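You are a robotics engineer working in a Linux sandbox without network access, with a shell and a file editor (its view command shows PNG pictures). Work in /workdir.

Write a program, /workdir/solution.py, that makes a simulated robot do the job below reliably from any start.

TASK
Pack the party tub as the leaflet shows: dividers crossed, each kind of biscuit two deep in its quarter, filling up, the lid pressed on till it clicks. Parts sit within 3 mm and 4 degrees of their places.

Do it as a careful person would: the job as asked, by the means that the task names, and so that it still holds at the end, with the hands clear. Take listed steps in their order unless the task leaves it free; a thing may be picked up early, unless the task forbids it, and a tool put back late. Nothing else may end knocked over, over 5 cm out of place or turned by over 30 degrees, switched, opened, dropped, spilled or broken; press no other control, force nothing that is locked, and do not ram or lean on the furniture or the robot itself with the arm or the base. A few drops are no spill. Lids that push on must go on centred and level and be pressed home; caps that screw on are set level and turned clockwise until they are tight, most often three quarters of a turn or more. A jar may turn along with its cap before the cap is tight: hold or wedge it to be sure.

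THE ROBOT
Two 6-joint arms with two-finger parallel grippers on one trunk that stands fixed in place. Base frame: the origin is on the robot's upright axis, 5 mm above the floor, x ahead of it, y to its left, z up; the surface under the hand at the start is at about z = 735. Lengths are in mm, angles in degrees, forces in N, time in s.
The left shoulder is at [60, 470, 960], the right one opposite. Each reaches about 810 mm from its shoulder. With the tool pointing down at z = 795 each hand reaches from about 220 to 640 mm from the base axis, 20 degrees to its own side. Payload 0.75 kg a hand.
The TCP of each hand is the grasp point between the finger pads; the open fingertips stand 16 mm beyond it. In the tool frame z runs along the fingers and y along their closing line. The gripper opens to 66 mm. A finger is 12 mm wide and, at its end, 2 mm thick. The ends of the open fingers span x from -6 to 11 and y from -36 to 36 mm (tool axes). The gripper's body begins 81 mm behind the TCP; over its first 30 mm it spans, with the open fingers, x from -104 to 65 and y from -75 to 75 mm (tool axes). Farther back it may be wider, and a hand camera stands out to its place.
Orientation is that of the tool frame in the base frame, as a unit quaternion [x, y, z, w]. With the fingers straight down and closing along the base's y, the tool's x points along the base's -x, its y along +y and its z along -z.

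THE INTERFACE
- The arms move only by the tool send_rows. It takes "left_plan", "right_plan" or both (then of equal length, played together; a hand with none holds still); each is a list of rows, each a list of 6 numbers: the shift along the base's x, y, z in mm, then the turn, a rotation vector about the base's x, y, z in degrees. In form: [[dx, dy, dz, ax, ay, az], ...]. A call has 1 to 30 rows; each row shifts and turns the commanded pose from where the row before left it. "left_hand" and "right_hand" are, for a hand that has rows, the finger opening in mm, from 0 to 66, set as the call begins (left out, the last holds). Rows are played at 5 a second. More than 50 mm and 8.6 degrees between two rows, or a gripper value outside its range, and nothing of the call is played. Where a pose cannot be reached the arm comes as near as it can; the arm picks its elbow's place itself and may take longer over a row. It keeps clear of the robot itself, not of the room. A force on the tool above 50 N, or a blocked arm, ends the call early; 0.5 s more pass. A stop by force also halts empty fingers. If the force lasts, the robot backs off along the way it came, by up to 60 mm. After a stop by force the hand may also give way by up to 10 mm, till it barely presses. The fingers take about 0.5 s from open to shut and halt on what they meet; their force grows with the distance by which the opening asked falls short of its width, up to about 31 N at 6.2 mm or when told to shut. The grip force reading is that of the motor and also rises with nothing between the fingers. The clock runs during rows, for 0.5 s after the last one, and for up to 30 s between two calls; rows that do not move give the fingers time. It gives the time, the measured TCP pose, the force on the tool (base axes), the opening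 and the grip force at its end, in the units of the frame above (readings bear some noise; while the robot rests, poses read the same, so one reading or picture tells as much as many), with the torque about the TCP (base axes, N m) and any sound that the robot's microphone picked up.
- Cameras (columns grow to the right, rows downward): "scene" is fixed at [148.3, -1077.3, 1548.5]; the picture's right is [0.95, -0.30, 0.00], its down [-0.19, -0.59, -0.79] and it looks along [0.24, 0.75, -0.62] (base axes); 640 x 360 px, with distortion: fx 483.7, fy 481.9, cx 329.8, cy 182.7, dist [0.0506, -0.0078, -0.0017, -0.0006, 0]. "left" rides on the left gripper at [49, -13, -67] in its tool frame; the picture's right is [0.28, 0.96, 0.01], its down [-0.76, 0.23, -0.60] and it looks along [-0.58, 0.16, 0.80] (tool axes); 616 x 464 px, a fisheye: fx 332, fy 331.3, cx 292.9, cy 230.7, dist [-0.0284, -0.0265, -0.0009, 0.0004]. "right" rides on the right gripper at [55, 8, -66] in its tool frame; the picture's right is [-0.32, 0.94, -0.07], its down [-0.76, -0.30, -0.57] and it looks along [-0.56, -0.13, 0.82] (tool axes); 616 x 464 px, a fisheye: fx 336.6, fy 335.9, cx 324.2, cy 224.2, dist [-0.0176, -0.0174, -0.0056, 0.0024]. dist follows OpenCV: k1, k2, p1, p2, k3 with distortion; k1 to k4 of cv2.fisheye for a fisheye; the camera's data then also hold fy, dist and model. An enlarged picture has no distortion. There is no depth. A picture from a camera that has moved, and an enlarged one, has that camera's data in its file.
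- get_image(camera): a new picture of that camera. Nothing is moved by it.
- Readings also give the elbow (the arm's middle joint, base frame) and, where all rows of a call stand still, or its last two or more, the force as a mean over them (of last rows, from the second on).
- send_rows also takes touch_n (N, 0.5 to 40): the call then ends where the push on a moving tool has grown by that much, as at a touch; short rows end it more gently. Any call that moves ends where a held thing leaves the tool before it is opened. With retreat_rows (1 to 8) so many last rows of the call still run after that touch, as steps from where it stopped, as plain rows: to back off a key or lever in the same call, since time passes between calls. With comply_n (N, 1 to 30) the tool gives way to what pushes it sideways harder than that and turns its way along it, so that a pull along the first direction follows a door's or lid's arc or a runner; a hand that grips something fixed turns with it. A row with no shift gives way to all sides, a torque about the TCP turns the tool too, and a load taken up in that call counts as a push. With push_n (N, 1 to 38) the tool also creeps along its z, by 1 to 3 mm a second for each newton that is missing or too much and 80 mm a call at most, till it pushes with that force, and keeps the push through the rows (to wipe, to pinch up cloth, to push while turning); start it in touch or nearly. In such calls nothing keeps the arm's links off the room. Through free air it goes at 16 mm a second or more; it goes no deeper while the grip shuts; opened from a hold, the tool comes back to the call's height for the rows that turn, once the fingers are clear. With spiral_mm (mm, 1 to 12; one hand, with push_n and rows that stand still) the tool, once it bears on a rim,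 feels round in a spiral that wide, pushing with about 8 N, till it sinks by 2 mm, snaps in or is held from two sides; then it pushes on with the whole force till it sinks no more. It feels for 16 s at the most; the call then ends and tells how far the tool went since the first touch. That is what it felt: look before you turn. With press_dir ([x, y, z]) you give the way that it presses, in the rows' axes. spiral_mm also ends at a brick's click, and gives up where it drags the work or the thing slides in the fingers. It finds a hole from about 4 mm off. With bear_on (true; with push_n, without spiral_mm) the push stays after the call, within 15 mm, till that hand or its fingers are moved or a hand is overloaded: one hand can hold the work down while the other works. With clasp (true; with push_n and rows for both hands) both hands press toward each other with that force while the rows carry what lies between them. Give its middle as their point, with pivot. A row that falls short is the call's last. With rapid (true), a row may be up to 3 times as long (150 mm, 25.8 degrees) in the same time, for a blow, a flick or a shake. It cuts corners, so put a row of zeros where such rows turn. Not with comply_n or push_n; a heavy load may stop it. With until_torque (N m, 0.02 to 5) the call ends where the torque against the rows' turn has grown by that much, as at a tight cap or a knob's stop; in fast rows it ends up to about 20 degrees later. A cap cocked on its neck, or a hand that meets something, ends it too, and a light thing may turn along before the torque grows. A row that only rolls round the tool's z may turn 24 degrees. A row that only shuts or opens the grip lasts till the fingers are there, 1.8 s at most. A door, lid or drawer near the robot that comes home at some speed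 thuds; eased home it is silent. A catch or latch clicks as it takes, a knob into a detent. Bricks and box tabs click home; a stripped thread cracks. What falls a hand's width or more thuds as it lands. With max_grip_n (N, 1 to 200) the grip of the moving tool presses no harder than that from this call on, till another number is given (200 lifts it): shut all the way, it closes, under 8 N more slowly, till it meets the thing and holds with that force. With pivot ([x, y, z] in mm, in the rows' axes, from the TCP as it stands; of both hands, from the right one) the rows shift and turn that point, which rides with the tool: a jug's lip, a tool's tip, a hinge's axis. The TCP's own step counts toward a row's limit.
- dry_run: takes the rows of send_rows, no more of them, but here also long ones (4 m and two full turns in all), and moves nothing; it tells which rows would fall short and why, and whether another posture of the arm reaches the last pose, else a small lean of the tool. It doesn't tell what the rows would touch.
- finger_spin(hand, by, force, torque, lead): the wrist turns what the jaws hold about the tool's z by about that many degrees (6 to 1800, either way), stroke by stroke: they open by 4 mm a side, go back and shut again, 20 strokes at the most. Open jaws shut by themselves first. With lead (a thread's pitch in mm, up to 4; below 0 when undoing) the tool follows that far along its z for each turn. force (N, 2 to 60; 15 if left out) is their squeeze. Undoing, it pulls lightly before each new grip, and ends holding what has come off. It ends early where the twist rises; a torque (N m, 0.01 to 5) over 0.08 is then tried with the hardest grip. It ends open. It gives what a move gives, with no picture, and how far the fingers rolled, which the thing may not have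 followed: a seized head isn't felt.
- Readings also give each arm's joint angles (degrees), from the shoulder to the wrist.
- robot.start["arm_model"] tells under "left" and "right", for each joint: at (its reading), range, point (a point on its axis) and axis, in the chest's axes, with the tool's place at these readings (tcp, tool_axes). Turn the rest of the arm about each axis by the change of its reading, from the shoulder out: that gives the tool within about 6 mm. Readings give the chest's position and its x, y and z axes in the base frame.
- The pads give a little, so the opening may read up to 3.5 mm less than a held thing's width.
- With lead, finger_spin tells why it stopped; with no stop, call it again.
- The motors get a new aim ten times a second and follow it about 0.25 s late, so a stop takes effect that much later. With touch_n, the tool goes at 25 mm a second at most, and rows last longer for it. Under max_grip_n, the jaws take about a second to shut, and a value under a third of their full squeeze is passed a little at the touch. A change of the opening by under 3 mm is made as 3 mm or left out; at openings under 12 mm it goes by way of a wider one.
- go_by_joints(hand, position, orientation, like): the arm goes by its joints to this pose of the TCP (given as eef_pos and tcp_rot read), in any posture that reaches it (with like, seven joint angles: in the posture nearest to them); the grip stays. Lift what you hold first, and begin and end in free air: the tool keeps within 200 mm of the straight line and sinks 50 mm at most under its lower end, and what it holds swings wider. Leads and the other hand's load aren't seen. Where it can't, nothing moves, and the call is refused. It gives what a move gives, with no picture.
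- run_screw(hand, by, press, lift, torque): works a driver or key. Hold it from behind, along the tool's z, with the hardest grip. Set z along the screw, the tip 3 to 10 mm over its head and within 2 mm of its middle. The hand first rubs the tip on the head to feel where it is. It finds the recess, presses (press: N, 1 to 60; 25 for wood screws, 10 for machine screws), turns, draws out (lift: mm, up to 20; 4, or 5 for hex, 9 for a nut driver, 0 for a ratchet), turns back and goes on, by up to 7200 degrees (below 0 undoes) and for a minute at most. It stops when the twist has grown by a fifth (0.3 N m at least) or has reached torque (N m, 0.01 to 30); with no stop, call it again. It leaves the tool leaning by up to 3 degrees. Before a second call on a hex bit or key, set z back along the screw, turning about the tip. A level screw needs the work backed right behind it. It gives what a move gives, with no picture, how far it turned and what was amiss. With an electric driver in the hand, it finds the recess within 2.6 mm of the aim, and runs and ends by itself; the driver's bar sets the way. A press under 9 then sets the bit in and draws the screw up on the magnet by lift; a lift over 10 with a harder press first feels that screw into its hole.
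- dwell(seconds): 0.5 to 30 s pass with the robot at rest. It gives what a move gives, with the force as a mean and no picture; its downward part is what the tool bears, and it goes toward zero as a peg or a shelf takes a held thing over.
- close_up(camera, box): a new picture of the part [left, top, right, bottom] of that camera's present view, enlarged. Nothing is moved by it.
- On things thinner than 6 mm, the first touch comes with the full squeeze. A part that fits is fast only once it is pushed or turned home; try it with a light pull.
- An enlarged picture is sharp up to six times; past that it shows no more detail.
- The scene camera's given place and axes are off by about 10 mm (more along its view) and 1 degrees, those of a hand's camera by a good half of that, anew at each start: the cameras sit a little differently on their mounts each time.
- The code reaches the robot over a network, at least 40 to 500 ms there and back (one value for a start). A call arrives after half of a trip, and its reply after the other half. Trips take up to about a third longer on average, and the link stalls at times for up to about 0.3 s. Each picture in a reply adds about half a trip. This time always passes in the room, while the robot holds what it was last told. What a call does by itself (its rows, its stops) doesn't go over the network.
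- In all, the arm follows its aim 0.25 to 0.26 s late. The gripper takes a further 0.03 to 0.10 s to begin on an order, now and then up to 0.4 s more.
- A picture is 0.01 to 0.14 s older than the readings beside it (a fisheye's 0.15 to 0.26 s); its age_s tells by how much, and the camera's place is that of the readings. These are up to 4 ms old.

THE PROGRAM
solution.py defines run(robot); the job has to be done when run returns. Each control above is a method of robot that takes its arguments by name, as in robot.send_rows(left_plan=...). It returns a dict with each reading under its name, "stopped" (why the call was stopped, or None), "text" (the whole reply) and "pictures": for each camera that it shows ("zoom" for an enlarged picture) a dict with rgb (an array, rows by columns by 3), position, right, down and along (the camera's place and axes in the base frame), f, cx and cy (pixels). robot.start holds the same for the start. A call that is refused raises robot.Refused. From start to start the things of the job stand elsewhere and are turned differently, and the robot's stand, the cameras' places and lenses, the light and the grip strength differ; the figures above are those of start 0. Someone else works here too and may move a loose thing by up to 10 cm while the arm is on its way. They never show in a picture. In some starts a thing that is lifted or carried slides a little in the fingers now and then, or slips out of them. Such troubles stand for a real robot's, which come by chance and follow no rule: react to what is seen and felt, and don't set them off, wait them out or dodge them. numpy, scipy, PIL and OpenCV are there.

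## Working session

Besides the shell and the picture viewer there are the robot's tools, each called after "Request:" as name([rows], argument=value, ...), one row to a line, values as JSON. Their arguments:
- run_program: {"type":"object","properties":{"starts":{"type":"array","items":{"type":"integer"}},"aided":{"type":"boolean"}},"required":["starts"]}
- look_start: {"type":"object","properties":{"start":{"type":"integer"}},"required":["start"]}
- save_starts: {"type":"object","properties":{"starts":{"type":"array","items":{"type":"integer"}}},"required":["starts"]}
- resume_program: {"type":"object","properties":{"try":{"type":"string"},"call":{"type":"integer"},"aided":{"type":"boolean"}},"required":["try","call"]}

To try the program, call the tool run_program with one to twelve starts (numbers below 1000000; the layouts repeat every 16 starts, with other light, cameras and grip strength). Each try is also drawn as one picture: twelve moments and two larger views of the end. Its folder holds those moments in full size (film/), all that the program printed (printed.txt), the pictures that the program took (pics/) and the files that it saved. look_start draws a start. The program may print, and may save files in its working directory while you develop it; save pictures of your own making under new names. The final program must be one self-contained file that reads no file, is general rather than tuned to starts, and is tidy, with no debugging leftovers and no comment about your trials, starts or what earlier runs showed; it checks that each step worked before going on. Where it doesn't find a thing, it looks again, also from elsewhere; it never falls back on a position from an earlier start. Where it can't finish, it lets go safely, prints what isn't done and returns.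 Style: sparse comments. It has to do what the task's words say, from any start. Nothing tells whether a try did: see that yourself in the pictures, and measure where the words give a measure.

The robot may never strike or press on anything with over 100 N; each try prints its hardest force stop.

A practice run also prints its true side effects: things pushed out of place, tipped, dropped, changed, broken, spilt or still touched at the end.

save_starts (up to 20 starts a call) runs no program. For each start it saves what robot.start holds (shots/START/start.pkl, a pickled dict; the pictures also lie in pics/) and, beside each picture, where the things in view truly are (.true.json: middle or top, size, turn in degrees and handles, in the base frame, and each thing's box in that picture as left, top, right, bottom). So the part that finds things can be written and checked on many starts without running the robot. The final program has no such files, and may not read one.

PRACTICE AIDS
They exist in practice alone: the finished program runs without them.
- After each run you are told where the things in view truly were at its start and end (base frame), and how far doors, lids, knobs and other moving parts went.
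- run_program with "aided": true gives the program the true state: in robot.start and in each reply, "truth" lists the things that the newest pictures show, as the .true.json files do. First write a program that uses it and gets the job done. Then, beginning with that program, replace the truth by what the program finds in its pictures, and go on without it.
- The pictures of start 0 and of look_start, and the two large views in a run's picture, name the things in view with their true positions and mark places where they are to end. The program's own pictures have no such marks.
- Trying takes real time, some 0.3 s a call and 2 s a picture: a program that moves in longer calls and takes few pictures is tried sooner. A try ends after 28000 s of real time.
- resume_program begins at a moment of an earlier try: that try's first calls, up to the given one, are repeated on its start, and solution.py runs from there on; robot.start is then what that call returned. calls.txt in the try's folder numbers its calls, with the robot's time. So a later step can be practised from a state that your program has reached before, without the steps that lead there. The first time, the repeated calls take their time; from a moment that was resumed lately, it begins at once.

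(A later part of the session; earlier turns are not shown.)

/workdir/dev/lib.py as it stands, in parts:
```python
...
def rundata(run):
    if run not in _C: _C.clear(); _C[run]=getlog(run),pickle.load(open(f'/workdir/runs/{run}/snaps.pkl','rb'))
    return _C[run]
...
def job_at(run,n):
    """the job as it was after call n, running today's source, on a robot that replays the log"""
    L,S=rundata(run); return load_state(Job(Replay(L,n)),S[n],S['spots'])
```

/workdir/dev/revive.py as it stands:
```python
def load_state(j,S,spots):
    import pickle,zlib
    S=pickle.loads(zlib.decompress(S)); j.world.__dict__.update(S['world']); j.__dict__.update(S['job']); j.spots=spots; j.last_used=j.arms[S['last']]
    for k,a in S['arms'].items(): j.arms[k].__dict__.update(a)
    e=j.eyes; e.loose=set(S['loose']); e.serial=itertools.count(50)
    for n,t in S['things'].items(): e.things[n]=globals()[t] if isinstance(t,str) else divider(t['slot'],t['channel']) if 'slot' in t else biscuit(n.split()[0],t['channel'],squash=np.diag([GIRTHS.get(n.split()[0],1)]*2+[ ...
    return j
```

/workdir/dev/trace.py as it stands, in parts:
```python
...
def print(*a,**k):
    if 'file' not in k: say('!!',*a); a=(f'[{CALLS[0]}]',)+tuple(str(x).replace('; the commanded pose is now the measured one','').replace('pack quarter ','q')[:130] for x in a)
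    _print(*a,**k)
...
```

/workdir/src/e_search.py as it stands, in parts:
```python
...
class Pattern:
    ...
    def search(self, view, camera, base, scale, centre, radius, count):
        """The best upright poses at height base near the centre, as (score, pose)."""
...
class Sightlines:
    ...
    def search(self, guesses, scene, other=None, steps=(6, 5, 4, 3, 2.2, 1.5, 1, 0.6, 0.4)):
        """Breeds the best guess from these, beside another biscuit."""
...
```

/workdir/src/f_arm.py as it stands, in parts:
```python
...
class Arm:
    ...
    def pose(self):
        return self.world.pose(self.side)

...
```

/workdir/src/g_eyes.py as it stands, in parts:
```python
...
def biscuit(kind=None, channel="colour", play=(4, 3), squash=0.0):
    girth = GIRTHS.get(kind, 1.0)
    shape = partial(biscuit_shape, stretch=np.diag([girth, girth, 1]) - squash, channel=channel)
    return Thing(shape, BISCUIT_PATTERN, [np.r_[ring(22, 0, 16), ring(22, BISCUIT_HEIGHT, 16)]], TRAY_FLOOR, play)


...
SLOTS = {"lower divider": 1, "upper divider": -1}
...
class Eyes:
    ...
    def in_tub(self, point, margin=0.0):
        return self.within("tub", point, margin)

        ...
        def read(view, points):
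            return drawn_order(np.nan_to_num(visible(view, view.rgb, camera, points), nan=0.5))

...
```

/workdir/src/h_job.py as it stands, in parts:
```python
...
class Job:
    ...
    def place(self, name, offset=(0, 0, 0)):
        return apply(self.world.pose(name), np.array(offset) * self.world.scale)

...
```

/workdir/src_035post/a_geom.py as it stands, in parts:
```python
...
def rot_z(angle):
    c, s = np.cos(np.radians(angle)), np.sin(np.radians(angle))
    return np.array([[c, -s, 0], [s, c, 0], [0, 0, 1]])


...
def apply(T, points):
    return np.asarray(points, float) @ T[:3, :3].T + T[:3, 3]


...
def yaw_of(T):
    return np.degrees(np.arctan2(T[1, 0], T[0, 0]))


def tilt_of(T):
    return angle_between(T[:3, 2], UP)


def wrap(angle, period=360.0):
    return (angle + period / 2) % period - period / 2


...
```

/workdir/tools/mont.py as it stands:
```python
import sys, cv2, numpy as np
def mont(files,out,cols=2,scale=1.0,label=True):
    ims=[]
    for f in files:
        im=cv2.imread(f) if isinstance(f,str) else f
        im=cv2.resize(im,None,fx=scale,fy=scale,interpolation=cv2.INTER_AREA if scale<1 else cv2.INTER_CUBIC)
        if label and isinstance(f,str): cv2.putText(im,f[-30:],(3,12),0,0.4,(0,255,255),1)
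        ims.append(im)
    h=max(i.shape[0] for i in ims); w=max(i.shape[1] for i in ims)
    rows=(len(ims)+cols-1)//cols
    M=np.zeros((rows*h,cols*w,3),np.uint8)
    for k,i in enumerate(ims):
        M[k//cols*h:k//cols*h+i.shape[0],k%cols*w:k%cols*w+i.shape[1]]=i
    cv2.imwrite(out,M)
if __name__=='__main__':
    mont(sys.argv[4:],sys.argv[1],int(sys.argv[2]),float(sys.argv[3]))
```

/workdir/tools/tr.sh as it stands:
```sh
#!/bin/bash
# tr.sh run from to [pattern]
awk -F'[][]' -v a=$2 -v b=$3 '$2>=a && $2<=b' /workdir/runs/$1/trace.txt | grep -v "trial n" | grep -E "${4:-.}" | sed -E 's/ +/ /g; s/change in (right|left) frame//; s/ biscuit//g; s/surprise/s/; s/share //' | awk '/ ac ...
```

Request:
run_program(starts=[65,66,71,69,37,72], aided=true)

```text
start 65: the program ran to its end; ended at 1455 s after 826 calls; force stops 0; side effects: none; picture: runs/036_start65/film.png
truly, at the start (base frame, mm): party tub middle [401.0, -345.0, 760.0], turned -95.0 degrees; tub divider middle [297.0, -692.0, 761.0], turned 157.0 degrees; tub divider middle [296.0, -741.0, 761.0], turned 157.0 degrees; pandan biscuit middle [369.0, 54.0, 745.0], turned -62.0 degrees; pandan biscuit middle [418.0, -16.0, 745.0], turned 78.0 degrees; chocolate biscuit middle [352.0, -188.0, 745.0], turned -126.0 degrees; chocolate biscuit middle [436.0, -118.0, 745.0], turned 88.0 degrees; strawberry biscuit middle [368.0, -119.0, 745.0], turned 99.0 degrees; strawberry biscuit middle [437.0, 56.0, 745.0], turned 148.0 degrees; butter biscuit middle [348.0, -25.0, 745.0], turned -80.0 degrees; butter biscuit middle [437.0, -181.0, 745.0], turned 164.0 degrees; tub lid middle [319.0, -558.0, 760.0], turned 2.0 degrees; biscuit tray middle [394.0, -69.0, 740.0],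 turned -90.0 degrees; lower bearing block middle [542.0, 63.0, 745.0], turned -49.0 degrees; lower bearing block middle [561.0, 150.0, 745.0], turned -45.0 degrees; lid board middle [326.0, -624.0, 746.0], turned -113.0 degrees
truly, at the end (base frame, mm): party tub middle [433.0, -355.0, 760.0], turned -97.0 degrees; tub divider middle [432.0, -355.0, 757.0], turned -97.0 degrees; tub divider middle [432.0, -356.0, 757.0], turned 173.0 degrees; pandan biscuit middle [465.0, -309.0, 745.0], turned -165.0 degrees; pandan biscuit middle [494.0, -341.0, 745.0], turned 27.0 degrees; chocolate biscuit middle [462.0, -412.0, 746.0], turned 175.0 degrees; chocolate biscuit middle [456.0, -382.0, 754.0], turned 60.0 degrees; strawberry biscuit middle [385.0, -390.0, 746.0], turned 39.0 degrees; strawberry biscuit middle [384.0, -392.0, 758.0], turned 75.0 degrees; butter biscuit middle [399.0, -308.0, 758.0], turned -96.0 degrees; butter biscuit middle [396.0, -310.0, 746.0], turned 132.0 degrees; tub lid middle [319.0, -558.0, 760.0], turned 2.0 degrees; lid board middle [326.0, -625.0, 746.0], turned -113.0 degrees; handwheel roller middle [694.0, 496.0, 772.0], turned -107.0 degrees
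[208] pack the biscuits: the fingers missed the chocolate biscuit 5
[442] pack the biscuits: the fingers missed the pandan biscuit 3
[513] pack the biscuits: the fingers missed the pandan biscuit 10
[551] pack the biscuits: the fingers missed the pandan biscuit 11
[605] pack the biscuits: the pandan biscuit 13 has left the fingers
[649] pack the biscuits: the fingers missed the pandan biscuit 15
[669] pack the biscuits: the right arm did not get to its place
[720] pack the biscuits: the fingers missed the pandan biscuit 20
[741] pack the biscuits: the right arm did not get to its place
[761] pack the biscuits: the right arm did not get to its place
[802] pack the biscuits: the right arm did not get to its place
[824] pack the biscuits: the right arm did not get to its place
[826] Not done: pack the biscuits; press the lid on

start 66: the program ran to its end; ended at 1343 s after 718 calls; force stops 0; side effects: none; picture: runs/036_start66/film.png
truly, at the start (base frame, mm): party tub middle [314.0, -282.0, 756.0], turned -96.0 degrees; tub divider middle [251.0, -602.0, 758.0], turned 170.0 degrees; tub divider middle [228.0, -672.0, 758.0], turned 171.0 degrees; pandan biscuit middle [259.0, 87.0, 743.0], turned -112.0 degrees; pandan biscuit middle [286.0, 142.0, 743.0], turned -69.0 degrees; chocolate biscuit middle [300.0, 1.0, 743.0], turned -131.0 degrees; chocolate biscuit middle [261.0, -45.0, 743.0], turned -129.0 degrees; strawberry biscuit middle [242.0, 31.0, 743.0], turned 127.0 degrees; strawberry biscuit middle [313.0, 56.0, 743.0], turned -144.0 degrees; butter biscuit middle [353.0, 145.0, 743.0], turned 74.0 degrees; butter biscuit middle [199.0, -48.0, 743.0], turned 100.0 degrees; tub lid middle [252.0, -474.0, 757.0], turned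 -107.0 degrees; lower bearing block middle [417.0, 98.0, 742.0], turned -45.0 degrees; biscuit tray middle [271.0, 53.0, 738.0], turned -112.0 degrees; middle bearing block middle [501.0, 119.0, 755.0], turned -96.0 degrees; lower bearing block middle [434.0, 239.0, 742.0], turned -59.0 degrees
truly, at the end (base frame, mm): party tub middle [317.0, -281.0, 756.0], turned -96.0 degrees; tub divider middle [317.0, -281.0, 754.0], turned -96.0 degrees; tub divider middle [317.0, -281.0, 754.0], turned 174.0 degrees; pandan biscuit middle [259.0, 86.0, 743.0], turned -113.0 degrees; pandan biscuit middle [284.0, 139.0, 743.0], turned -68.0 degrees; chocolate biscuit middle [300.0, -2.0, 743.0], turned -130.0 degrees; chocolate biscuit middle [261.0, -48.0, 743.0], turned -128.0 degrees; strawberry biscuit middle [241.0, 28.0, 743.0], turned 127.0 degrees; strawberry biscuit middle [313.0, 53.0, 743.0], turned -143.0 degrees; butter biscuit middle [351.0, 142.0, 743.0], turned 74.0 degrees; butter biscuit middle [281.0, -238.0, 742.0], turned 17.0 degrees; tub lid middle [252.0, -474.0, 757.0], turned -107.0 degrees; lid board middle [247.0, -548.0, 743.0], turned -99.0 degrees; handwheel roller middle [504.0, 661.0, 771.0], turned -44.0 degrees; lower bearing block middle [434.0, 239.0, 742.0], turned -59.0 degrees; roller rest middle [526.0, 706.0, 754.0], turned -44.0 degrees
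[134] pack the biscuits: the fingers missed the butter biscuit 8
[168] pack the biscuits: the fingers missed the butter biscuit 9
[321] pack the biscuits: the fingers missed the strawberry biscuit 6
[359] pack the biscuits: the fingers missed the strawberry biscuit 11
[404] pack the biscuits: the fingers missed the strawberry biscuit 12
[448] pack the biscuits: the fingers missed the strawberry biscuit 13
[490] pack the biscuits: the fingers missed the strawberry biscuit 14
[537] pack the biscuits: the fingers missed the strawberry biscuit 15
[580] pack the biscuits: the fingers missed the strawberry biscuit 16
[622] pack the biscuits: the fingers missed the strawberry biscuit 17
[667] pack the biscuits: the fingers missed the strawberry biscuit 18
[715] pack the biscuits: the fingers missed the strawberry biscuit 19
[718] Not done: pack the biscuits; press the lid on

start 71: the program ran to its end; ended at 1423 s after 836 calls; force stops 0; side effects: none; picture: runs/036_start71/film.png
truly, at the start (base frame, mm): party tub middle [374.0, -251.0, 769.0], turned -99.0 degrees; tub divider middle [292.0, -584.0, 770.0], turned 180.0 degrees; tub divider middle [301.0, -615.0, 770.0], turned 172.0 degrees; pandan biscuit middle [314.0, 183.0, 756.0], turned -94.0 degrees; pandan biscuit middle [366.0, 27.0, 756.0], turned 0.0 degrees; chocolate biscuit middle [302.0, -23.0, 756.0], turned 72.0 degrees; chocolate biscuit middle [304.0, 127.0, 756.0], turned 37.0 degrees; strawberry biscuit middle [302.0, 36.0, 756.0], turned 152.0 degrees; strawberry biscuit middle [379.0, -41.0, 756.0], turned -111.0 degrees; butter biscuit middle [363.0, 202.0, 756.0], turned 7.0 degrees; butter biscuit middle [388.0, 87.0, 756.0], turned 157.0 degrees; tub lid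 middle [292.0, -463.0, 769.0], turned -161.0 degrees; biscuit tray middle [335.0, 72.0, 752.0], turned -90.0 degrees; lower bearing block middle [484.0, 176.0, 756.0], turned -102.0 degrees; lower bearing block middle [410.0, 283.0, 756.0], turned -80.0 degrees; middle bearing block middle [543.0, 129.0, 768.0], turned -116.0 degrees
truly, at the end (base frame, mm): party tub middle [385.0, -243.0, 769.0], turned -97.0 degrees; tub divider middle [385.0, -244.0, 767.0], turned -96.0 degrees; tub divider middle [385.0, -244.0, 767.0], turned 173.0 degrees; pandan biscuit middle [424.0, -214.0, 768.0], turned -177.0 degrees; pandan biscuit middle [425.0, -213.0, 756.0], turned -58.0 degrees; chocolate biscuit middle [413.0, -286.0, 756.0], turned -2.0 degrees; chocolate biscuit middle [413.0, -287.0, 768.0], turned -76.0 degrees; strawberry biscuit middle [342.0, -276.0, 768.0], turned 32.0 degrees; strawberry biscuit middle [341.0, -276.0, 756.0], turned -139.0 degrees; butter biscuit middle [352.0, -205.0, 768.0], turned 104.0 degrees; butter biscuit middle [351.0, -204.0, 756.0], turned 114.0 degrees; tub lid middle [383.0, -244.0, 805.0], turned -8.0 degrees; lid board middle [291.0, -521.0, 756.0], turned -90.0 degrees; handwheel roller middle [451.0, 652.0, 785.0], turned -93.0 degrees; lower bearing block middle [410.0, 283.0, 756.0], turned -80.0 degrees; roller rest middle [498.0, 665.0, 767.0], turned -93.0 degrees
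[159] pack the biscuits: the fingers missed the butter biscuit 2
[230] pack the biscuits: the fingers missed the strawberry biscuit 5
[358] pack the biscuits: the fingers missed the butter biscuit 1
[580] pack the biscuits: the fingers missed the chocolate biscuit 8
[694] press the lid on: the right arm was stopped: stopped in row 8 (right hand): the held thing left the tool
[716] press the lid on: the lid lies askew on the tub
[735] press the lid on: the lid lies askew on the tub
[756] press the lid on: the lid lies askew on the tub
[775] press the lid on: the lid lies askew on the tub
[796] press the lid on: the lid lies askew on the tub
[816] press the lid on: the lid lies askew on the tub
[835] press the lid on: the lid lies askew on the tub
[836] Not done: press the lid on

start 69: the program ran to its end; ended at 200 s after 107 calls; force stops 0; side effects: none; picture: runs/036_start69/film.png
truly, at the start (base frame, mm): party tub middle [420.0, -34.0, 763.0], turned -67.0 degrees; tub divider middle [434.0, -371.0, 764.0], turned -173.0 degrees; tub divider middle [434.0, -406.0, 764.0], turned -167.0 degrees; pandan biscuit middle [316.0, 181.0, 750.0], turned -135.0 degrees; pandan biscuit middle [292.0, 311.0, 750.0], turned 0.0 degrees; chocolate biscuit middle [249.0, 150.0, 750.0], turned -97.0 degrees; chocolate biscuit middle [319.0, 115.0, 750.0], turned -175.0 degrees; strawberry biscuit middle [233.0, 303.0, 750.0], turned -80.0 degrees; strawberry biscuit middle [309.0, 250.0, 750.0], turned -175.0 degrees; butter biscuit middle [263.0, 99.0, 750.0], turned 115.0 degrees; butter biscuit middle [247.0, 220.0, 750.0], turned 111.0 degrees; tub lid middle [439.0, -258.0, 763.0], turned -80.0 degrees; middle bearing block middle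 [471.0, 316.0, 762.0], turned -137.0 degrees; lower bearing block middle [395.0, 375.0, 750.0], turned -31.0 degrees; upper bearing block middle [514.0, 382.0, 761.0], turned -131.0 degrees; biscuit tray middle [281.0, 198.0, 746.0], turned -82.0 degrees
truly, at the end (base frame, mm): party tub middle [415.0, -36.0, 763.0], turned -71.0 degrees; tub divider middle [417.0, -34.0, 761.0], turned -68.0 degrees; tub divider middle [434.0, -407.0, 764.0], turned -167.0 degrees; pandan biscuit middle [316.0, 181.0, 750.0], turned -135.0 degrees; pandan biscuit middle [292.0, 311.0, 750.0], turned 0.0 degrees; chocolate biscuit middle [249.0, 150.0, 750.0], turned -97.0 degrees; chocolate biscuit middle [319.0, 115.0, 750.0], turned -175.0 degrees; strawberry biscuit middle [233.0, 303.0, 750.0], turned -80.0 degrees; strawberry biscuit middle [309.0, 250.0, 750.0], turned -175.0 degrees; butter biscuit middle [263.0, 99.0, 750.0], turned 115.0 degrees; butter biscuit middle [247.0, 220.0, 750.0], turned 111.0 degrees; tub lid middle [439.0, -259.0, 763.0], turned -80.0 degrees; lower bearing block middle [404.0, 459.0, 750.0], turned -81.0 degrees; lower bearing block middle [395.0, 375.0, 750.0], turned -31.0 degrees; middle bearing block middle [477.0, 454.0, 762.0], turned -78.0 degrees; upper bearing block middle [514.0, 382.0, 761.0], turned -131.0 degrees
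[64] cross the dividers: the lower divider is not to be seen in its place
[70] cross the dividers: the lower divider is not to be seen in its place
[76] cross the dividers: the lower divider is not to be seen in its place
[82] cross the dividers: the lower divider is not to be seen in its place
[88] cross the dividers: the lower divider is not to be seen in its place
[94] cross the dividers: the lower divider is not to be seen in its place
[100] cross the dividers: the lower divider is not to be seen in its place
[106] cross the dividers: the lower divider is not to be seen in its place
[107] Not done: cross the dividers; pack the biscuits; press the lid on

start 37: the program ran to its end; ended at 1892 s after 914 calls; force stops 0; side effects: none; picture: runs/036_start37/film.png
truly, at the start (base frame, mm): party tub middle [420.0, -34.0, 763.0], turned -67.0 degrees; tub divider middle [434.0, -371.0, 764.0], turned -173.0 degrees; tub divider middle [434.0, -406.0, 764.0], turned -167.0 degrees; pandan biscuit middle [316.0, 181.0, 750.0], turned -135.0 degrees; pandan biscuit middle [292.0, 311.0, 750.0], turned 0.0 degrees; chocolate biscuit middle [249.0, 150.0, 750.0], turned -97.0 degrees; chocolate biscuit middle [319.0, 115.0, 750.0], turned -175.0 degrees; strawberry biscuit middle [233.0, 303.0, 750.0], turned -80.0 degrees; strawberry biscuit middle [309.0, 250.0, 750.0], turned -175.0 degrees; butter biscuit middle [263.0, 99.0, 750.0], turned 115.0 degrees; butter biscuit middle [247.0, 220.0, 750.0], turned 111.0 degrees; tub lid middle [439.0, -258.0, 763.0], turned -80.0 degrees; middle bearing block middle [471.0, 316.0, 762.0], turned -137.0 degrees; lower bearing block middle [395.0, 375.0, 750.0], turned -31.0 degrees; upper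 bearing block middle [514.0, 382.0, 761.0], turned -131.0 degrees; biscuit tray middle [281.0, 198.0, 746.0], turned -82.0 degrees
truly, at the end (base frame, mm): party tub middle [420.0, -34.0, 763.0], turned -67.0 degrees; tub divider middle [420.0, -34.0, 761.0], turned -67.0 degrees; tub divider middle [420.0, -34.0, 761.0], turned 23.0 degrees; pandan biscuit middle [440.0, 14.0, 762.0], turned -149.0 degrees; pandan biscuit middle [440.0, 14.0, 750.0], turned -30.0 degrees; chocolate biscuit middle [468.0, -54.0, 762.0], turned 132.0 degrees; chocolate biscuit middle [468.0, -53.0, 750.0], turned 139.0 degrees; strawberry biscuit middle [399.0, -83.0, 762.0], turned -5.0 degrees; strawberry biscuit middle [401.0, -82.0, 750.0], turned 111.0 degrees; butter biscuit middle [373.0, -15.0, 750.0], turned 175.0 degrees; butter biscuit middle [371.0, -15.0, 762.0], turned 141.0 degrees; tub lid middle [420.0, -34.0, 794.0], turned -67.0 degrees; lower bearing block middle [404.0, 459.0, 750.0], turned -81.0 degrees; lower bearing block middle [395.0, 375.0, 750.0], turned -31.0 degrees; middle bearing block middle [477.0, 454.0, 762.0], turned -78.0 degrees; upper bearing block middle [514.0, 382.0, 761.0], turned -131.0 degrees
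[124] pack the biscuits: the fingers missed the butter biscuit 7
[331] pack the biscuits: the fingers missed the butter biscuit 6
[368] pack the biscuits: the fingers missed the butter biscuit 10
[541] pack the biscuits: the fingers missed the chocolate biscuit 8
[583] pack the biscuits: the fingers missed the chocolate biscuit 12
[624] pack the biscuits: the fingers missed the chocolate biscuit 13
[669] pack the biscuits: the fingers missed the chocolate biscuit 14
[705] pack the biscuits: the chocolate biscuit 15 has left the fingers
[746] pack the biscuits: the fingers missed the chocolate biscuit 16
[783] pack the biscuits: the fingers missed the chocolate biscuit 17

start 72: the program ran to its end; ended at 365 s after 219 calls; force stops 0; side effects: none; picture: runs/036_start72/film.png
truly, at the start (base frame, mm): party tub middle [472.0, -197.0, 766.0], turned -73.0 degrees; tub divider middle [499.0, -559.0, 767.0], turned 158.0 degrees; tub divider middle [494.0, -627.0, 767.0], turned -178.0 degrees; pandan biscuit middle [355.0, -45.0, 752.0], turned -145.0 degrees; pandan biscuit middle [404.0, 99.0, 752.0], turned -150.0 degrees; chocolate biscuit middle [329.0, 151.0, 752.0], turned -147.0 degrees; chocolate biscuit middle [415.0, 190.0, 752.0], turned 60.0 degrees; strawberry biscuit middle [339.0, 88.0, 752.0], turned 22.0 degrees; strawberry biscuit middle [335.0, 17.0, 752.0], turned 159.0 degrees; butter biscuit middle [425.0, 45.0, 752.0], turned -148.0 degrees; butter biscuit middle [421.0, -45.0, 752.0], turned 81.0 degrees; tub lid middle [477.0, -420.0, 766.0], turned 97.0 degrees; biscuit tray middle [387.0, 68.0, 746.0], turned -86.0 degrees; lower bearing block middle [515.0, 206.0, 750.0], turned -60.0 degrees; lower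 bearing block middle [496.0, 262.0, 750.0], turned -95.0 degrees; middle bearing block middle [580.0, 178.0, 762.0], turned -49.0 degrees
truly, at the end (base frame, mm): party tub middle [482.0, -210.0, 766.0], turned -73.0 degrees; tub divider middle [500.0, -576.0, 764.0], turned 162.0 degrees; tub divider middle [531.0, -642.0, 767.0], turned -173.0 degrees; pandan biscuit middle [355.0, -45.0, 752.0], turned -145.0 degrees; pandan biscuit middle [404.0, 99.0, 752.0], turned -150.0 degrees; chocolate biscuit middle [329.0, 151.0, 752.0], turned -147.0 degrees; chocolate biscuit middle [415.0, 190.0, 752.0], turned 60.0 degrees; strawberry biscuit middle [339.0, 88.0, 752.0], turned 22.0 degrees; strawberry biscuit middle [335.0, 17.0, 752.0], turned 159.0 degrees; butter biscuit middle [425.0, 45.0, 752.0], turned -148.0 degrees; butter biscuit middle [421.0, -45.0, 752.0], turned 81.0 degrees; tub lid middle [497.0, -438.0, 766.0], turned 102.0 degrees; lid board middle [511.0, -497.0, 752.0], turned -80.0 degrees; handwheel roller middle [479.0, 667.0, 777.0], turned -70.0 degrees; lower bearing block middle [496.0, 262.0, 750.0], turned -95.0 degrees; roller rest middle [515.0, 697.0, 761.0], turned -70.0 degrees
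[58] cross the dividers: the lower divider stuck on its way down
[79] cross the dividers: the lower divider stuck on its way down
[111] cross the dividers: the lower divider stuck on its way down
[126] cross the dividers: the lower divider stuck on its way down
[147] cross the dividers: the right arm was stopped: stopped in row 5 (right hand): the held thing left the tool
[173] cross the dividers: the lower divider stuck on its way down
[188] cross the dividers: the lower divider stuck on its way down
[218] cross the dividers: the lower divider was not found
[219] Not done: cross the dividers; pack the biscuits; press the lid on
```

```bash
cd /workdir && cat > tools/pinches.py <<'EOF'
import sys,re
for run in sys.argv[1:]:
    cur=[]
    for l in open(f'/workdir/runs/{run}/trace.txt'):
        if '== take_biscuit' in l: cur=[]
        m=re.search(r' grip ([\d.]+) (\d+) -> ([\d.]+) (-?[\d.]+)',l)
        if m: cur.append(f"{m[3]}{'!' if m[2]=='200' else ''}"+(f"({m[4]})" if float(m[4])>0.3 else ''))
        m=re.search(r'\[(\d+)\] +close_on (\w+) biscuit.*thing (\[.*\]) pitch (\d+) depth (\S+)',l)
        if m: print(run[-2:],m[1],m[2][:2],'d',m[5],re.sub(' +',' ',m[3]),' '.join(cur))
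EOF
python3 tools/pinches.py 036_start66 036_start37 036_start71 | cut -c1-200
```

```text
66 133 bu d -24.6 [-0.8 -0.3 3.6] 51.0 54.9! 53.9 58.0!(0.4) 57.0 61.0! 60.1 63.8! 60.9 59.9 63.8! 60.9 59.9 63.8! 62.9 65.8! 65.8! 65.8! 65.8! 65.8! 65.8! 65.8! 65.8! 65.8!
66 167 bu d -10.8 [-1.6 -1.5 4.5] 51.0 54.9! 53.9 58.0! 54.9 53.9 58.0! 54.9 51.9 51.0 54.9! 51.9 51.0 54.9! 53.9 58.0! 54.9 53.9 58.0! 54.9 53.9 58.0! 54.9 51.9
66 208 bu d 0.6 [-0.1 -1.1 5.9] 51.0 54.9! 53.9 58.0! 54.9 53.9 58.0! 54.9 51.9 48.9 45.9 42.8 40.5!(2.0)
66 257 bu d 0.4 [-1.4 -0.9 6.0] 51.0 55.0! 54.0 58.0! 55.0 54.0 58.0! 55.0 54.0 58.0! 55.0 51.9 51.0 55.0! 51.9 49.0 48.0 51.9! 49.0 46.1 43.0 40.7!(2.0)
66 320 st d -24.8 [-0.0 -0.4 4.2] 48.9 47.7 51.8! 50.8 54.7! 51.8 50.8 54.7! 53.8 57.8! 54.7 53.8 57.8! 56.8 60.8! 59.8 63.8! 62.9 65.8! 65.8! 65.8! 65.8! 65.8! 65.8!
66 358 st d -19.8 [ 1.0 -0.1 3.6] 50.8 54.7! 53.8 57.8! 56.8 60.8! 57.8 54.7 51.8 48.9 47.7 51.8! 50.8 54.7! 53.8 57.8! 54.7 53.8 57.8! 56.8 60.8! 57.8 56.8 60.8!
66 403 st d -19.7 [ 1.8 -0.4 2.1] 50.8 54.7! 51.8 48.9 45.8 44.8 48.9! 47.7 51.8! 48.9 47.7 51.8! 50.8 54.7! 51.8 50.8 54.7! 53.8 57.8! 56.8 60.8! 59.8 63.6! 60.6
66 447 st d -24.8 [0.4 0.1 4.1] 50.5 54.6! 51.7 50.5 54.6! 53.6 57.5! 56.6 60.6! 57.5 56.6 60.6! 57.5 54.6 53.6 57.5! 56.6 60.6! 59.6 63.6! 62.6 65.7! 65.7! 65.7!
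66 489 st d -24.8 [0.8 0.6 4.1] 48.6 47.6 51.7! 48.6 47.6 51.7! 50.5 54.6! 53.6 57.5! 56.6 60.6! 59.6 63.6! 60.6 59.6 63.6! 62.6 65.7! 65.7! 65.7! 65.7! 65.7! 65.7!
66 536 st d -21.7 [-0.9 1.5 7.5] 50.5 54.6! 51.7 48.6 45.6 44.7 48.6! 47.6 51.7! 50.5 54.6! 51.7 50.5 54.6! 51.7 50.5 54.6! 53.6 57.5! 56.6 60.6! 59.6 63.6! 62.6
66 579 st d -24.8 [-1.5 -0.8 6.0] 50.5 54.6! 53.6 57.5! 56.6 60.6! 59.6 63.6! 60.6 59.6 63.6! 62.6 65.7! 65.7! 65.7! 65.7! 65.7! 65.7! 65.7! 65.7! 65.7! 65.7! 65.7! 65.7!
66 621 st d -24.8 [-0.4 0.0 6.8] 50.5 54.6! 53.6 57.5! 56.6 60.6! 59.6 63.6! 60.6 59.6 63.6! 62.6 65.7! 65.7! 65.7! 65.7! 65.7! 65.7! 65.7! 65.7! 65.7! 65.7! 65.7! 65.7!
66 666 st d -24.8 [0.8 0.5 6.9] 50.5 54.6! 51.7 50.5 54.6! 51.7 50.5 54.6! 51.7 48.6 47.6 51.7! 50.5 54.6! 53.6 57.5! 56.6 60.6! 59.6 63.6! 62.6 65.7! 65.7! 65.7!
66 714 st d -24.8 [0.2 1.1 5.9] 48.6 47.6 51.7! 50.5 54.6! 53.6 57.5! 56.6 60.6! 59.6 63.6! 62.6 65.7! 65.7! 65.7! 65.7! 65.7! 65.7! 65.7! 65.7! 65.7! 65.7! 65.7! 65.7!
37 123 bu d -2.3 [-1.9 2.2 5.1] 49.0 53.0! 50.0 49.0 53.0! 52.0 56.0! 53.0 50.0 49.0 53.0! 50.0 49.0 53.0! 50.0 47.0 46.0 50.0! 47.0 44.0 43.0 47.0! 44.0 41.0
37 153 bu d 0.2 [-2.2 2.1 5.5] 47.0 44.0 43.0 47.0! 46.0 50.0! 47.0 46.0 50.0! 47.0 44.0 41.0 38.5!(0.6)
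37 191 st d 1.2 [ 2.0 -0.9 6.8] 47.0 44.0 41.0 38.2!(1.2) 43.2! 40.2 37.5!(0.5)
37 216 st d 0.6 [ 0.1 -0.4 5.8] 46.8 43.8 40.8 38.0!(0.9)
37 247 ch d 0.1 [-0.1 -1.3 6.9] 47.0 44.0 41.0 38.5!(1.4)
37 285 pa d 0.4 [-0.2 1.0 6.2] 49.0 53.0! 50.0 49.0 53.0! 50.0 49.0 53.0! 50.0 47.0 44.0 41.0 38.2!(0.8)
37 330 bu d -20.4 [-1.5 1.5 4.6] 49.0 53.0! 50.0 47.0 46.0 50.0! 47.0 46.0 50.0! 47.0 46.0 50.0! 49.0 53.0! 52.0 56.0! 55.0 59.0! 56.0 55.0 59.0! 58.0 62.0! 59.0
37 367 bu d -11.4 [-0.5 2.1 5.3] 47.0 46.0 50.0! 47.0 46.0 50.0! 49.0 53.0! 50.0 49.0 53.0! 52.0 56.0! 55.0 59.0! 56.0 53.0 52.0 56.0! 55.0 59.0! 56.0 53.0 50.0
37 394 bu d 0.1 [-0.8 -1.0 5.8] 47.0 44.0 41.0 38.5!(1.4)
37 451 st d 1.1 [-0.3 1.3 6.4] 47.0 46.0 50.0! 49.0 53.0! 52.0 56.0! 53.0 50.0 47.0 44.0 43.0 47.0! 44.0 41.0 38.0! 43.0! 42.0 46.0! 43.0 40.0 37.5!(0.5)
37 496 st d 1.1 [-0.1 -0.9 2.7] 47.0 44.0 41.0 38.0!(0.4) 43.0! 42.0 46.0! 45.0 49.0! 46.0 43.0 40.0 37.5!(0.8)
37 540 ch d -11.4 [-0.3 -0.4 5.2] 49.0 46.0 45.0 50.0! 47.0 46.0 45.0 50.0! 49.0 48.0 53.0! 52.0 51.0 56.0! 55.0 52.0 51.0 56.0! 53.0 52.0 49.0 48.0 53.0! 50.0
37 576 ch d -1.4 [-0.8 2.1 3.7] 49.0 48.0 53.0! 52.0 51.0 56.0! 53.0 52.0 51.0 56.0! 53.0 52.0 51.0 56.0! 53.0 50.0 49.0 48.0 53.0! 50.0 47.0 44.0 43.0 40.0
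37 623 ch d -15.4 [-0.1 1.3 6.2] 47.0 44.0 43.0 42.0 47.0! 46.0 43.0 42.0 47.0! 46.0 43.0 42.0 47.0! 46.0 45.0 50.0! 49.0 48.0 53.0! 52.0 51.0 56.0! 55.0 54.0
37 662 ch d -1.4 [-0.7 0.5 5.8] 49.0 48.0 53.0! 52.0 51.0 56.0! 55.0 52.0 51.0 56.0! 55.0 54.0 59.0! 56.0 53.0 52.0 49.0 46.0 45.0 50.0! 49.0 46.0 43.0 40.0
37 698 ch d 0.6 [0.4 1.1 6.4] 49.0 46.0 43.0 42.0 47.0! 44.0 43.0 40.0 38.0!(2.3)
37 745 ch d -11.4 [-1.2 1.0 6.3] 49.0 48.0 53.0! 50.0 49.0 46.0 45.0 50.0! 47.0 46.0 45.0 50.0! 47.0 44.0 43.0 42.0 47.0! 46.0 45.0 50.0! 49.0 46.0 45.0 50.0!
37 782 ch d -11.4 [-1.2 -0.3 4.1] 49.0 48.0 53.0! 52.0 49.0 48.0 53.0! 52.0 51.0 56.0! 55.0 52.0 51.0 56.0! 53.0 50.0 47.0 44.0 43.0 42.0 47.0! 46.0 45.0 50.0!
37 811 ch d 0.6 [ 0.3 -0.4 6.4] 47.0 44.0 43.0 40.0 38.0!(2.7)
37 836 ch d 0.1 [ 0.7 -0.4 4.8] 47.0 44.0 41.0 38.5!(1.0)
37 867 pa d 0.3 [ 0.7 -0.8 5.7] 47.0 44.0 41.0 38.2!(1.1)
71 113 bu d 0.8 [-1.2 -0.6 4.9] 49.0 46.0 45.0 50.0! 49.0 48.0 53.0! 52.0 49.0 46.0 43.0 40.0 37.7!(2.2)
71 158 bu d -8.4 [-1.5 -2.6 4.2] 49.0 45.9 49.9! 46.9 45.9 49.9! 46.9 43.9 42.9 46.9! 45.9 49.9! 49.0 47.9 52.9! 51.9 55.9! 52.9 49.9 49.0 47.9 52.9! 49.9 46.9
71 182 bu d 0.8 [-0.7 -0.7 5.7] 47.9 52.9! 49.9 49.0 45.9 42.9 39.9 37.6!(2.5)
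71 229 st d -20.2 [ 0.4 -0.0 5.8] 46.6 43.6 42.6 46.6! 45.6 49.6! 48.6 52.6! 49.6 46.6 45.6 49.6! 48.6 52.6! 49.6 46.6 45.6 49.6! 48.6 52.6! 51.6 55.5! 54.6 58.6!
71 258 st d 0.6 [-0.8 -1.7 3.0] 48.6 52.6! 51.6 55.5! 52.6 49.6 46.6 45.6 49.6! 46.6 43.6 40.6 37.8!(1.2)
71 287 ch d 0.2 [-0.1 -0.3 4.1] 46.8 43.8 40.8 38.2!(1.5)
71 313 pa d 0.6 [0.1 0.0 5.6] 46.0 43.0 40.0 37.8!(2.2)
71 357 bu d -11.3 [-0.1 -2.3 4.3] 48.7 52.7! 51.7 55.7! 52.7 49.7 46.8 43.7 42.7 46.8! 45.6 49.7! 46.8 43.7 42.7 46.8! 43.7 42.7 46.8! 45.6 49.7! 46.8 45.6 49.7!
71 383 bu d 0.2 [-1.1 -1.2 5.7] 48.7 52.7! 49.7 46.8 45.6 49.7! 46.8 43.7 40.7 38.2!(1.7)
71 411 bu d 0.2 [1.2 1.6 6.9] 46.8 43.8 40.8 38.2!(2.3)
71 438 bu d 0.0 [-1.1 -1.0 4.4] 46.0 43.0 42.0 47.0! 44.0 41.0 38.4!(1.5)
71 474 st d 1.7 [-0.1 -1.2 4.7] 46.0 43.0 42.0 47.0! 44.0 41.0 38.1! 42.1! 39.0 36.7!(2.0)
71 509 st d 0.4 [-1.6 -0.6 4.2] 48.7 52.7! 49.7 48.7 52.6! 49.6 46.6 43.6 42.6 46.6! 43.6 40.6 38.0!(1.2)
71 541 ch d 0.7 [0.9 0.8 7.8] 46.9 45.9 42.9 39.9 37.7!(3.4)
71 579 ch d -2.3 [-1.8 -1.4 5.3] 46.8 45.6 49.7! 48.7 52.7! 49.7 48.7 52.7! 49.7 46.8 43.7 42.7 46.8! 45.6 49.7! 48.7 52.7! 51.7 55.7! 52.7 49.7 46.8 43.7 40.7
71 609 ch d 0.2 [-0.4 0.3 5.2] 48.7 52.7! 51.7 55.7! 52.7 49.7 48.7 52.7! 49.7 46.8 43.7 40.7 38.2!(1.7)
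71 640 pa d 0.6 [-0.3 -0.1 5.5] 48.0 52.0! 49.0 46.0 43.0 40.0 37.8!(2.4)
71 673 pa d 0.8 [-0.0 -0.6 4.7] 48.0 52.0! 49.0 48.0 52.0! 49.0 46.0 43.0 40.0 37.6!(2.3)
```

```bash
cd /workdir && tools/tr.sh 036_start69 36 64 | cut -c1-170; tools/tr.sh 036_start72 40 80 | cut -c1-170
```

```text
[36] go right calls 1 err [-0.9 0.3 -0.3 -0.0 0.2 0.3] F [4.31, 1.81, 5.13]
[37] go right calls 1 err [-0.7 -0.4 -0.2 0.1 -0.1 0.0] F [4.02, 1.78, 5.44]
[38] fit right lower divider n42/43 0.98 s 1.1 =>  [-0.2 0.0 -0.7 -0.1 0.1 -0.0] k 0.937
[39] go right calls 1 err [ 0.5 -0.4 0.1 -0.1 0.1 -0.0] F [-13.65, -3.16, 2.55]
[40] grip 0.0 200 -> 1.6 32.7
[40] close_on lower divider tips in thing [22.5 -0.5 18.9] pitch 0 depth 37.1 F 32.7
[40] == note_hold right lower divider
[41] fit right lower divider n24/25 0.96 s 0.9 =>  [ 0.1 -0.0 -0.3 -0.2 0.0 0.1] k 0.937
[41] held lower divider True slide [ 0.0 0.0 -0.0 0.0 0.0 0.0]
[43] == hover right
[45] go right calls 2 err [-0.1 -0.5 2.3 -0.2 0.3 0.1] F [-6.2, -8.43, -1.27]
[46] fit right lower divider n19/26 0.73 s 1.0 =>  [-0.0 -0.0 0.1 0.1 -0.0 -0.0] k 0.937
[46] held lower divider True slide [-0.0 0.0 0.0 0.0 0.0 0.0]
[46] fit right tub n19/28 0.68 s 1.3 =>  [-1.9 -0.9 -0.4 0.2 0.1 -0.1] k 0.937
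[47] go right calls 1 err [ 1.2 1.0 -0.1 0.3 -0.0 -0.1] F [18.48, 24.02, -3.34]
[48] go right calls 1 err [-0.2 -0.2 -1.1 0.2 -0.0 -0.1] F [3.96, 4.21, 4.68]
[49] go right calls 1 err [ 0.2 0.5 0.3 -0.0 -0.1 0.5] F [-18.2, -23.17, 0.15]
[50] fit right lower divider n18/26 0.69 s 1.9 =>  [ 0.0 -0.0 0.1 0.1 -0.2 -0.0] k 0.937
[50] held lower divider True slide [ 0.0 0.0 0.2 0.0 -0.2 0.0]
[50] fit right tub n19/25 0.76 s 2.1 =>  [-0.1 2.2 -0.2 -0.1 0.0 0.6] k 0.936
[53] go right calls 3 err [ 0.9 -0.2 0.9 0.1 -0.2 -0.0] F [-2.55, -5.28, 3.2]
[57] grip 12.0 -> 11.7 0.0
[58] == look_into_tub right
[60] fit right tub n34/35 0.97 s 4.2 =>  [ 3.3 -1.7 -0.1 -0.7 -0.2 2.9] k 0.936
[60] fit right lower divider n23/50 0.46 s 2.9
[60] TUB est | true 
[60] == look_into_tub right
[62] fit right tub n51/52 0.98 s 0.7 =>  [ 0.6 -0.9 -0.3 0.0 0.1 -0.1] k 0.936
[62] fit right lower divider n28/56 0.50 s 2.6
[62] TUB est | true 
[62] == look_into_tub right
[64] fit right tub n43/45 0.96 s 0.7 =>  [-0.3 -0.9 -0.2 0.0 0.1 0.2] k 0.936
[64] fit right lower divider n26/60 0.43 s 1.8
[64] TUB est | true 
[64] !! cross the dividers: the lower divider is not to be seen in its place
[64] == recover
[64] == look_into_tub right

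[40] grip 0.0 200 -> 2.2 27.8
[40] close_on lower divider tips in thing [-21.1 0.2 24.6] pitch 0 depth 41.6 F 27.8
[40] == note_hold right lower divider
[41] fit right lower divider n30/35 0.86 s 2.0 =>  [ 0.2 -0.1 0.5 -0.4 0.2 0.3] k 1.059
[41] held lower divider True slide [0.0 0.0 0.0 0.0 0.1 0.0]
[43] == hover right
[44] go right calls 1 err [ 0.9 0.4 -0.5 0.1 0.2 -0.0] F [-13.02, -10.19, 0.16]
[45] fit right lower divider n26/35 0.74 s 1.1 =>  [ 0.0 -0.0 0.0 0.1 -0.0 -0.0] k 1.059
[45] held lower divider True slide [0.0 0.0 0.0 0.0 0.1 0.0]
[45] fit right tub n25/25 1.00 s 0.9 =>  [ 0.0 0.9 -0.8 0.0 -0.1 -0.2] k 1.059
[47] go right calls 2 err [-0.2 -0.0 -0.8 0.1 0.1 -0.1] F [-4.84, -4.03, 2.0]
[48] go right calls 1 err [-0.9 0.0 0.7 -0.1 0.1 -0.0] F [3.19, 2.17, 5.6]
[51] go right calls 3 err [ 0.4 0.3 0.5 -0.1 -0.1 0.0] F [13.57, 11.15, -3.54]
[52] fit right lower divider n27/35 0.77 s 1.4 =>  [ 0.1 -0.0 0.1 0.0 0.3 -0.0] k 1.058
[52] held lower divider True slide [0.0 0.0 0.1 0.0 0.3 0.0]
[52] fit right tub n22/22 1.00 s 1.6 =>  [ 1.2 0.2 -0.8 0.1 -0.1 -0.3] k 1.058
[56] go right calls 4 err [-0.2 0.8 -0.5 -0.1 -0.0 0.0] F [-9.23, -5.07, 5.38]
[58] !! cross the dividers: the lower divider stuck on its way down
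[58] == recover
[59] == fit_divider lower divider
[59] == hover right
[62] go right calls 3 err [-0.1 -1.3 -1.4 -0.2 0.1 0.1] F [4.36, 2.31, -6.13]
[63] fit right lower divider n31/35 0.89 s 3.5 =>  [ 6.1 0.0 -4.1 -0.0 7.3 -0.0] k 1.058
[63] held lower divider True slide [ 2.3 0.0 -1.0 0.0 7.6 0.0]
[63] fit right tub n23/25 0.92 s 0.8 =>  [-0.0 -0.7 -0.0 0.1 -0.1 0.2] k 1.058
[65] go right calls 2 err [ 0.6 -0.3 -1.1 0.1 -0.2 -0.1] F [0.07, -0.53, -2.54]
[66] fit right lower divider n30/34 0.88 s 1.5 =>  [-0.1 -0.0 0.1 0.0 -0.5 0.0] k 1.058
[66] held lower divider True slide [ 2.4 0.0 -1.4 0.0 7.2 0.0]
[66] fit right tub n30/30 1.00 s 5.3
[66] == locate right tub
[68] fit right tub n24/31 0.77 s 3.6 =>  [ 1.3 -6.7 -0.9 0.4 0.4 0.4] k 1.057
[71] go right calls 3 err [-0.4 -0.9 -0.7 -0.2 0.1 -0.3] F [9.97, 5.91, -0.04]
[72] fit right lower divider n29/34 0.85 s 1.3 =>  [-0.1 0.0 0.0 0.0 -0.4 -0.0] k 1.058
[72] held lower divider True slide [ 2.5 0.0 -1.5 0.0 6.8 0.0]
[72] fit right tub n30/30 1.00 s 2.5 =>  [ 4.1 0.8 -0.5 0.1 -0.0 -0.1] k 1.058
[73] go right calls 1 err [ 0.3 -0.5 -2.0 -0.2 0.1 0.1] F [1.17, 0.95, 4.77]
[74] go right calls 1 err [ 0.0 -0.2 1.2 -0.1 0.2 -0.1] F [2.23, 1.29, 4.82]
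[75] go right calls 1 err [-0.5 -1.0 -1.2 -0.2 0.1 -0.1] F [9.34, 5.56, -2.36]
[76] fit right lower divider n34/35 0.97 s 0.9 =>  [-0.0 -0.0 -0.1 0.0 -0.2 0.0] k 1.058
[76] held lower divider True slide [ 2.6 0.0 -1.7 0.0 6.7 0.0]
[76] fit right tub n25/25 1.00 s 1.3 =>  [ 1.1 0.4 -0.7 0.0 -0.1 -0.0] k 1.058
[77] go right calls 1 err [-0.8 0.0 0.0 -0.2 0.2 -0.1] F [9.54, 6.95, -0.88]
[79] !! cross the dividers: the lower divider stuck on its way down
[79] == recover
[79] == put_down right
```

```bash
cd /workdir && tools/tr.sh 035_start72 38 62 | cut -c1-150; cat > dev/divtruth.py <<'EOF'
exec(open('/workdir/dev/lib.py').read())
np.set_printoptions(precision=1)
for run in sys.argv[1:]:
    L,S=rundata(run)
    for n in range(30,min(len(L),135)):
        if L[n][0]!='get_image' or n not in S: continue
        job=job_at(run,n); name=job.right.held
        if name not in SLOTS or not job.eyes.in_tub(job.place(name)): continue
        T=L[n][2]['truth']; tub=[t for t in T if t['name']=='party tub']; ds=[t for t in T if t['name']=='tub divider']
        if not tub or not ds: continue
        tub=tub[0]; d=max(ds,key=lambda t:t['centre'][2]); W=job.world; k=W.scale; yaw=wrap(tub['yaw'],90)
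        tr=(np.array(d['centre'])-[*tub['centre'][:2],tub['foot_top_z'][0]])@rot_z(yaw)
        E=W.pose(name,'tub')
        print(run[-2:],n,name[:2],'est',apply(E,[0,0,17*k]),'yaw %.1f'%wrap(yaw_of(E),90),'tilt %.1f'%tilt_of(E),'| true',tr,'yaw',wrap(d['yaw']-yaw,90),'tilt',d['tilt'],'k %.3f %.3f'%(k,tub['size'][0]/160),tub['centre'][:2],tub['yaw'])
EOF
python3 dev/divtruth.py 035_start72 036_start72 035_start69 036_start69
```

```text
[38] fit right lower divider n45/45 1.00 s 2.0 =>  [ 1.0 -0.1 -0.3 0.1 -0.3 0.0] k 1.054
[39] grip 0.0 200 -> 2.2 27.6
[39] close_on lower divider tips in thing [-22.0 -0.1 21.1] pitch 1 depth 41.3 F 27.6
[39] == note_hold right lower divider
[40] fit right lower divider n28/29 0.97 s 0.9 =>  [ 0.4 -0.1 -0.5 0.1 -0.1 0.0] k 1.054
[40] held lower divider True slide [ 0.0 0.0 -0.0 0.0 -0.0 0.0]
[42] == hover right
[44] go right calls 2 err [ 0.6 -0.0 0.3 -0.1 -0.0 -0.1] F [-13.92, -10.05, -0.06]
[45] fit right lower divider n24/29 0.83 s 0.8 =>  [-0.0 0.0 -0.0 -0.0 -0.0 0.0] k 1.054
[45] held lower divider True slide [-0.0 0.0 -0.0 0.0 -0.1 0.0]
[45] fit right tub n25/25 1.00 s 0.6 =>  [-0.1 -0.4 -0.2 0.1 -0.1 -0.2] k 1.054
[46] go right calls 1 err [ 1.1 0.2 1.0 0.3 -0.3 0.2] F [-11.02, -7.96, 2.3]
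[48] go right calls 2 err [ 1.1 0.2 0.8 0.3 -0.2 -0.2] F [12.29, 8.3, -5.04]
[49] go right calls 1 err [ 0.2 -0.1 1.5 -0.0 -0.1 0.3] F [15.72, 11.38, -4.38]
[50] fit right lower divider n24/29 0.83 s 0.8 =>  [-0.1 0.0 0.1 -0.0 -0.1 0.0] k 1.054
[50] held lower divider True slide [-0.0 0.0 -0.0 0.0 -0.1 0.0]
[50] fit right tub n22/22 1.00 s 0.8 =>  [ 0.2 0.0 -0.4 0.0 -0.2 -0.0] k 1.054
[51] go right calls 1 err [ 0.1 0.1 0.1 -0.1 0.1 0.1] F [-1.19, -0.6, 4.52]
[55] grip 12.0 -> 12.0 0.1
[56] == look_into_tub right
[58] fit right tub n52/53 0.98 s 0.6 =>  [0.8 0.2 0.2 0.1 0.1 0.2] k 1.054
[58] fit right lower divider n45/45 1.00 s 1.1 =>  [-0.5 0.4 -0.2 0.4 0.1 0.1] k 1.054
[58] TUB est | true 
[58] == fit_divider upper divider
[58] == take_divider upper divider
[58] == find_divider upper divider
[62] slot_scores -> {1: ((0.52445304), (9.5)), -1: ((2.6784062), (6.5))} =>  [-0.2 0.0 0.2 0.1 0.2 -0.1] k 1.054
[62] identify_divider -> True
72 45 lo est [ 0.2 -0.2 84.9] yaw -0.3 tilt 0.2 | true [  0.3   1.0  86.0] yaw 0.0 tilt 0 k 1.054 1.056 [472.0, -197.0] -73.0
72 50 lo est [  0.4   0.2  64.7] yaw 0.3 tilt 0.2 | true [  0.3   1.0  65.0] yaw 0.0 tilt 0 k 1.054 1.056 [472.0, -197.0] -72.0
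72 77 up est [ 0.4 -0.5 86.1] yaw 0.1 tilt 0.1 | true [ 1.0 -0.3 86.0] yaw 0.0 tilt 180 k 1.054 1.056 [471.0, -197.0] -72.0
72 81 up est [-1.0 -0.6 63.3] yaw -0.1 tilt 0.3 | true [-1.0  0.3 64.0] yaw -1.0 tilt 180 k 1.054 1.056 [471.0, -197.0] -72.0
72 45 lo est [  1.8   0.4  83.7] yaw -0.2 tilt 0.1 | true [ 2.0 -3.7 87.0] yaw 1.0 tilt 1 k 1.059 1.056 [472.0, -197.0] -73.0
72 52 lo est [  0.8   1.4  63.6] yaw -0.3 tilt 0.6 | true [ 1.3 -2.5 67.0] yaw 0.0 tilt 0 k 1.058 1.056 [472.0, -198.0] -72.0
72 63 lo est [-1.1 -5.0 87.6] yaw 0.3 tilt 7.5 | true [-0.6  1.3 92.0] yaw 0.0 tilt 8 k 1.058 1.056 [475.0, -205.0] -72.0
72 66 lo est [ 0.5 -0.5 83.8] yaw -0.1 tilt 0.5 | true [  0.6   5.1  87.0] yaw 0.0 tilt 1 k 1.058 1.056 [475.0, -205.0] -72.0
72 68 lo est [-60.7  82.6 141.4] yaw 16.7 tilt 6.7 | true [-60.4  85.9 145.0] yaw 16.0 tilt 8 k 1.057 1.056 [475.0, -205.0] -72.0
72 72 lo est [  0.3   3.3  84.3] yaw -0.3 tilt 0.3 | true [  0.3   1.0  88.0] yaw -1.0 tilt 1 k 1.058 1.056 [475.0, -205.0] -72.0
72 76 lo est [-0.4  0.4 62.2] yaw -0.1 tilt 0.2 | true [-0.6 -1.9 66.0] yaw -1.0 tilt 2 k 1.058 1.056 [475.0, -205.0] -72.0
72 101 lo est [-1.4  3.3 85.0] yaw 0.1 tilt 0.2 | true [-1.2 -0.7 88.0] yaw 0.0 tilt 1 k 1.057 1.056 [477.0, -207.0] -73.0
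72 103 lo est [ 0.5 -0.2 84.8] yaw -0.0 tilt 0.0 | true [ 0.7 -4.4 88.0] yaw 0.0 tilt 1 k 1.057 1.056 [477.0, -207.0] -73.0
72 107 lo est [-0.3 -0.2 62.5] yaw -0.3 tilt 0.2 | true [-0.5 -5.1 67.0] yaw 0.0 tilt 1 k 1.057 1.056 [477.0, -207.0] -73.0
72 115 lo est [-2.0 -3.8 93.1] yaw -0.2 tilt 13.0 | true [-1.8 -5.7 97.0] yaw 0.0 tilt 15 k 1.057 1.056 [478.0, -207.0] -73.0
72 118 lo est [-0.5  0.6 82.7] yaw 0.6 tilt 0.8 | true [-0.6 -1.9 86.0] yaw 1.0 tilt 2 k 1.057 1.056 [478.0, -207.0] -73.0
72 122 lo est [-0.1  1.0 62.9] yaw -0.0 tilt 0.1 | true [ 0.4 -2.2 66.0] yaw 0.0 tilt 1 k 1.057 1.056 [478.0, -207.0] -73.0
69 45 lo est [ 1.2 -2.1 74.4] yaw -0.1 tilt 0.5 | true [ 0.1 -2.2 75.0] yaw 0.0 tilt 0 k 0.937 0.938 [420.0, -34.0] -67.0
69 49 lo est [-0.3  0.2 57.2] yaw 0.2 tilt 0.1 | true [-1.3 -0.5 58.0] yaw 0.0 tilt 0 k 0.937 0.938 [420.0, -34.0] -67.0
69 74 up est [ 1.1 -0.7 74.9] yaw -0.1 tilt 0.2 | true [-0.4 -0.9 75.0] yaw -1.0 tilt 180 k 0.937 0.938 [420.0, -34.0] -67.0
69 78 up est [  1.1   1.0  56.6] yaw -0.1 tilt 0.1 | true [  0.4   0.9  57.0] yaw -1.0 tilt 180 k 0.937 0.938 [420.0, -34.0] -67.0
69 46 lo est [-0.9 -2.4 77.1] yaw -0.0 tilt 0.5 | true [-0.8 -1.8 78.0] yaw 0.0 tilt 0 k 0.937 0.938 [420.0, -34.0] -67.0
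69 50 lo est [  2.8   0.2  56.4] yaw 1.1 tilt 0.3 | true [  2.6   1.2  54.0] yaw 3.0 tilt 5 k 0.936 0.938 [418.0, -35.0] -69.0
```

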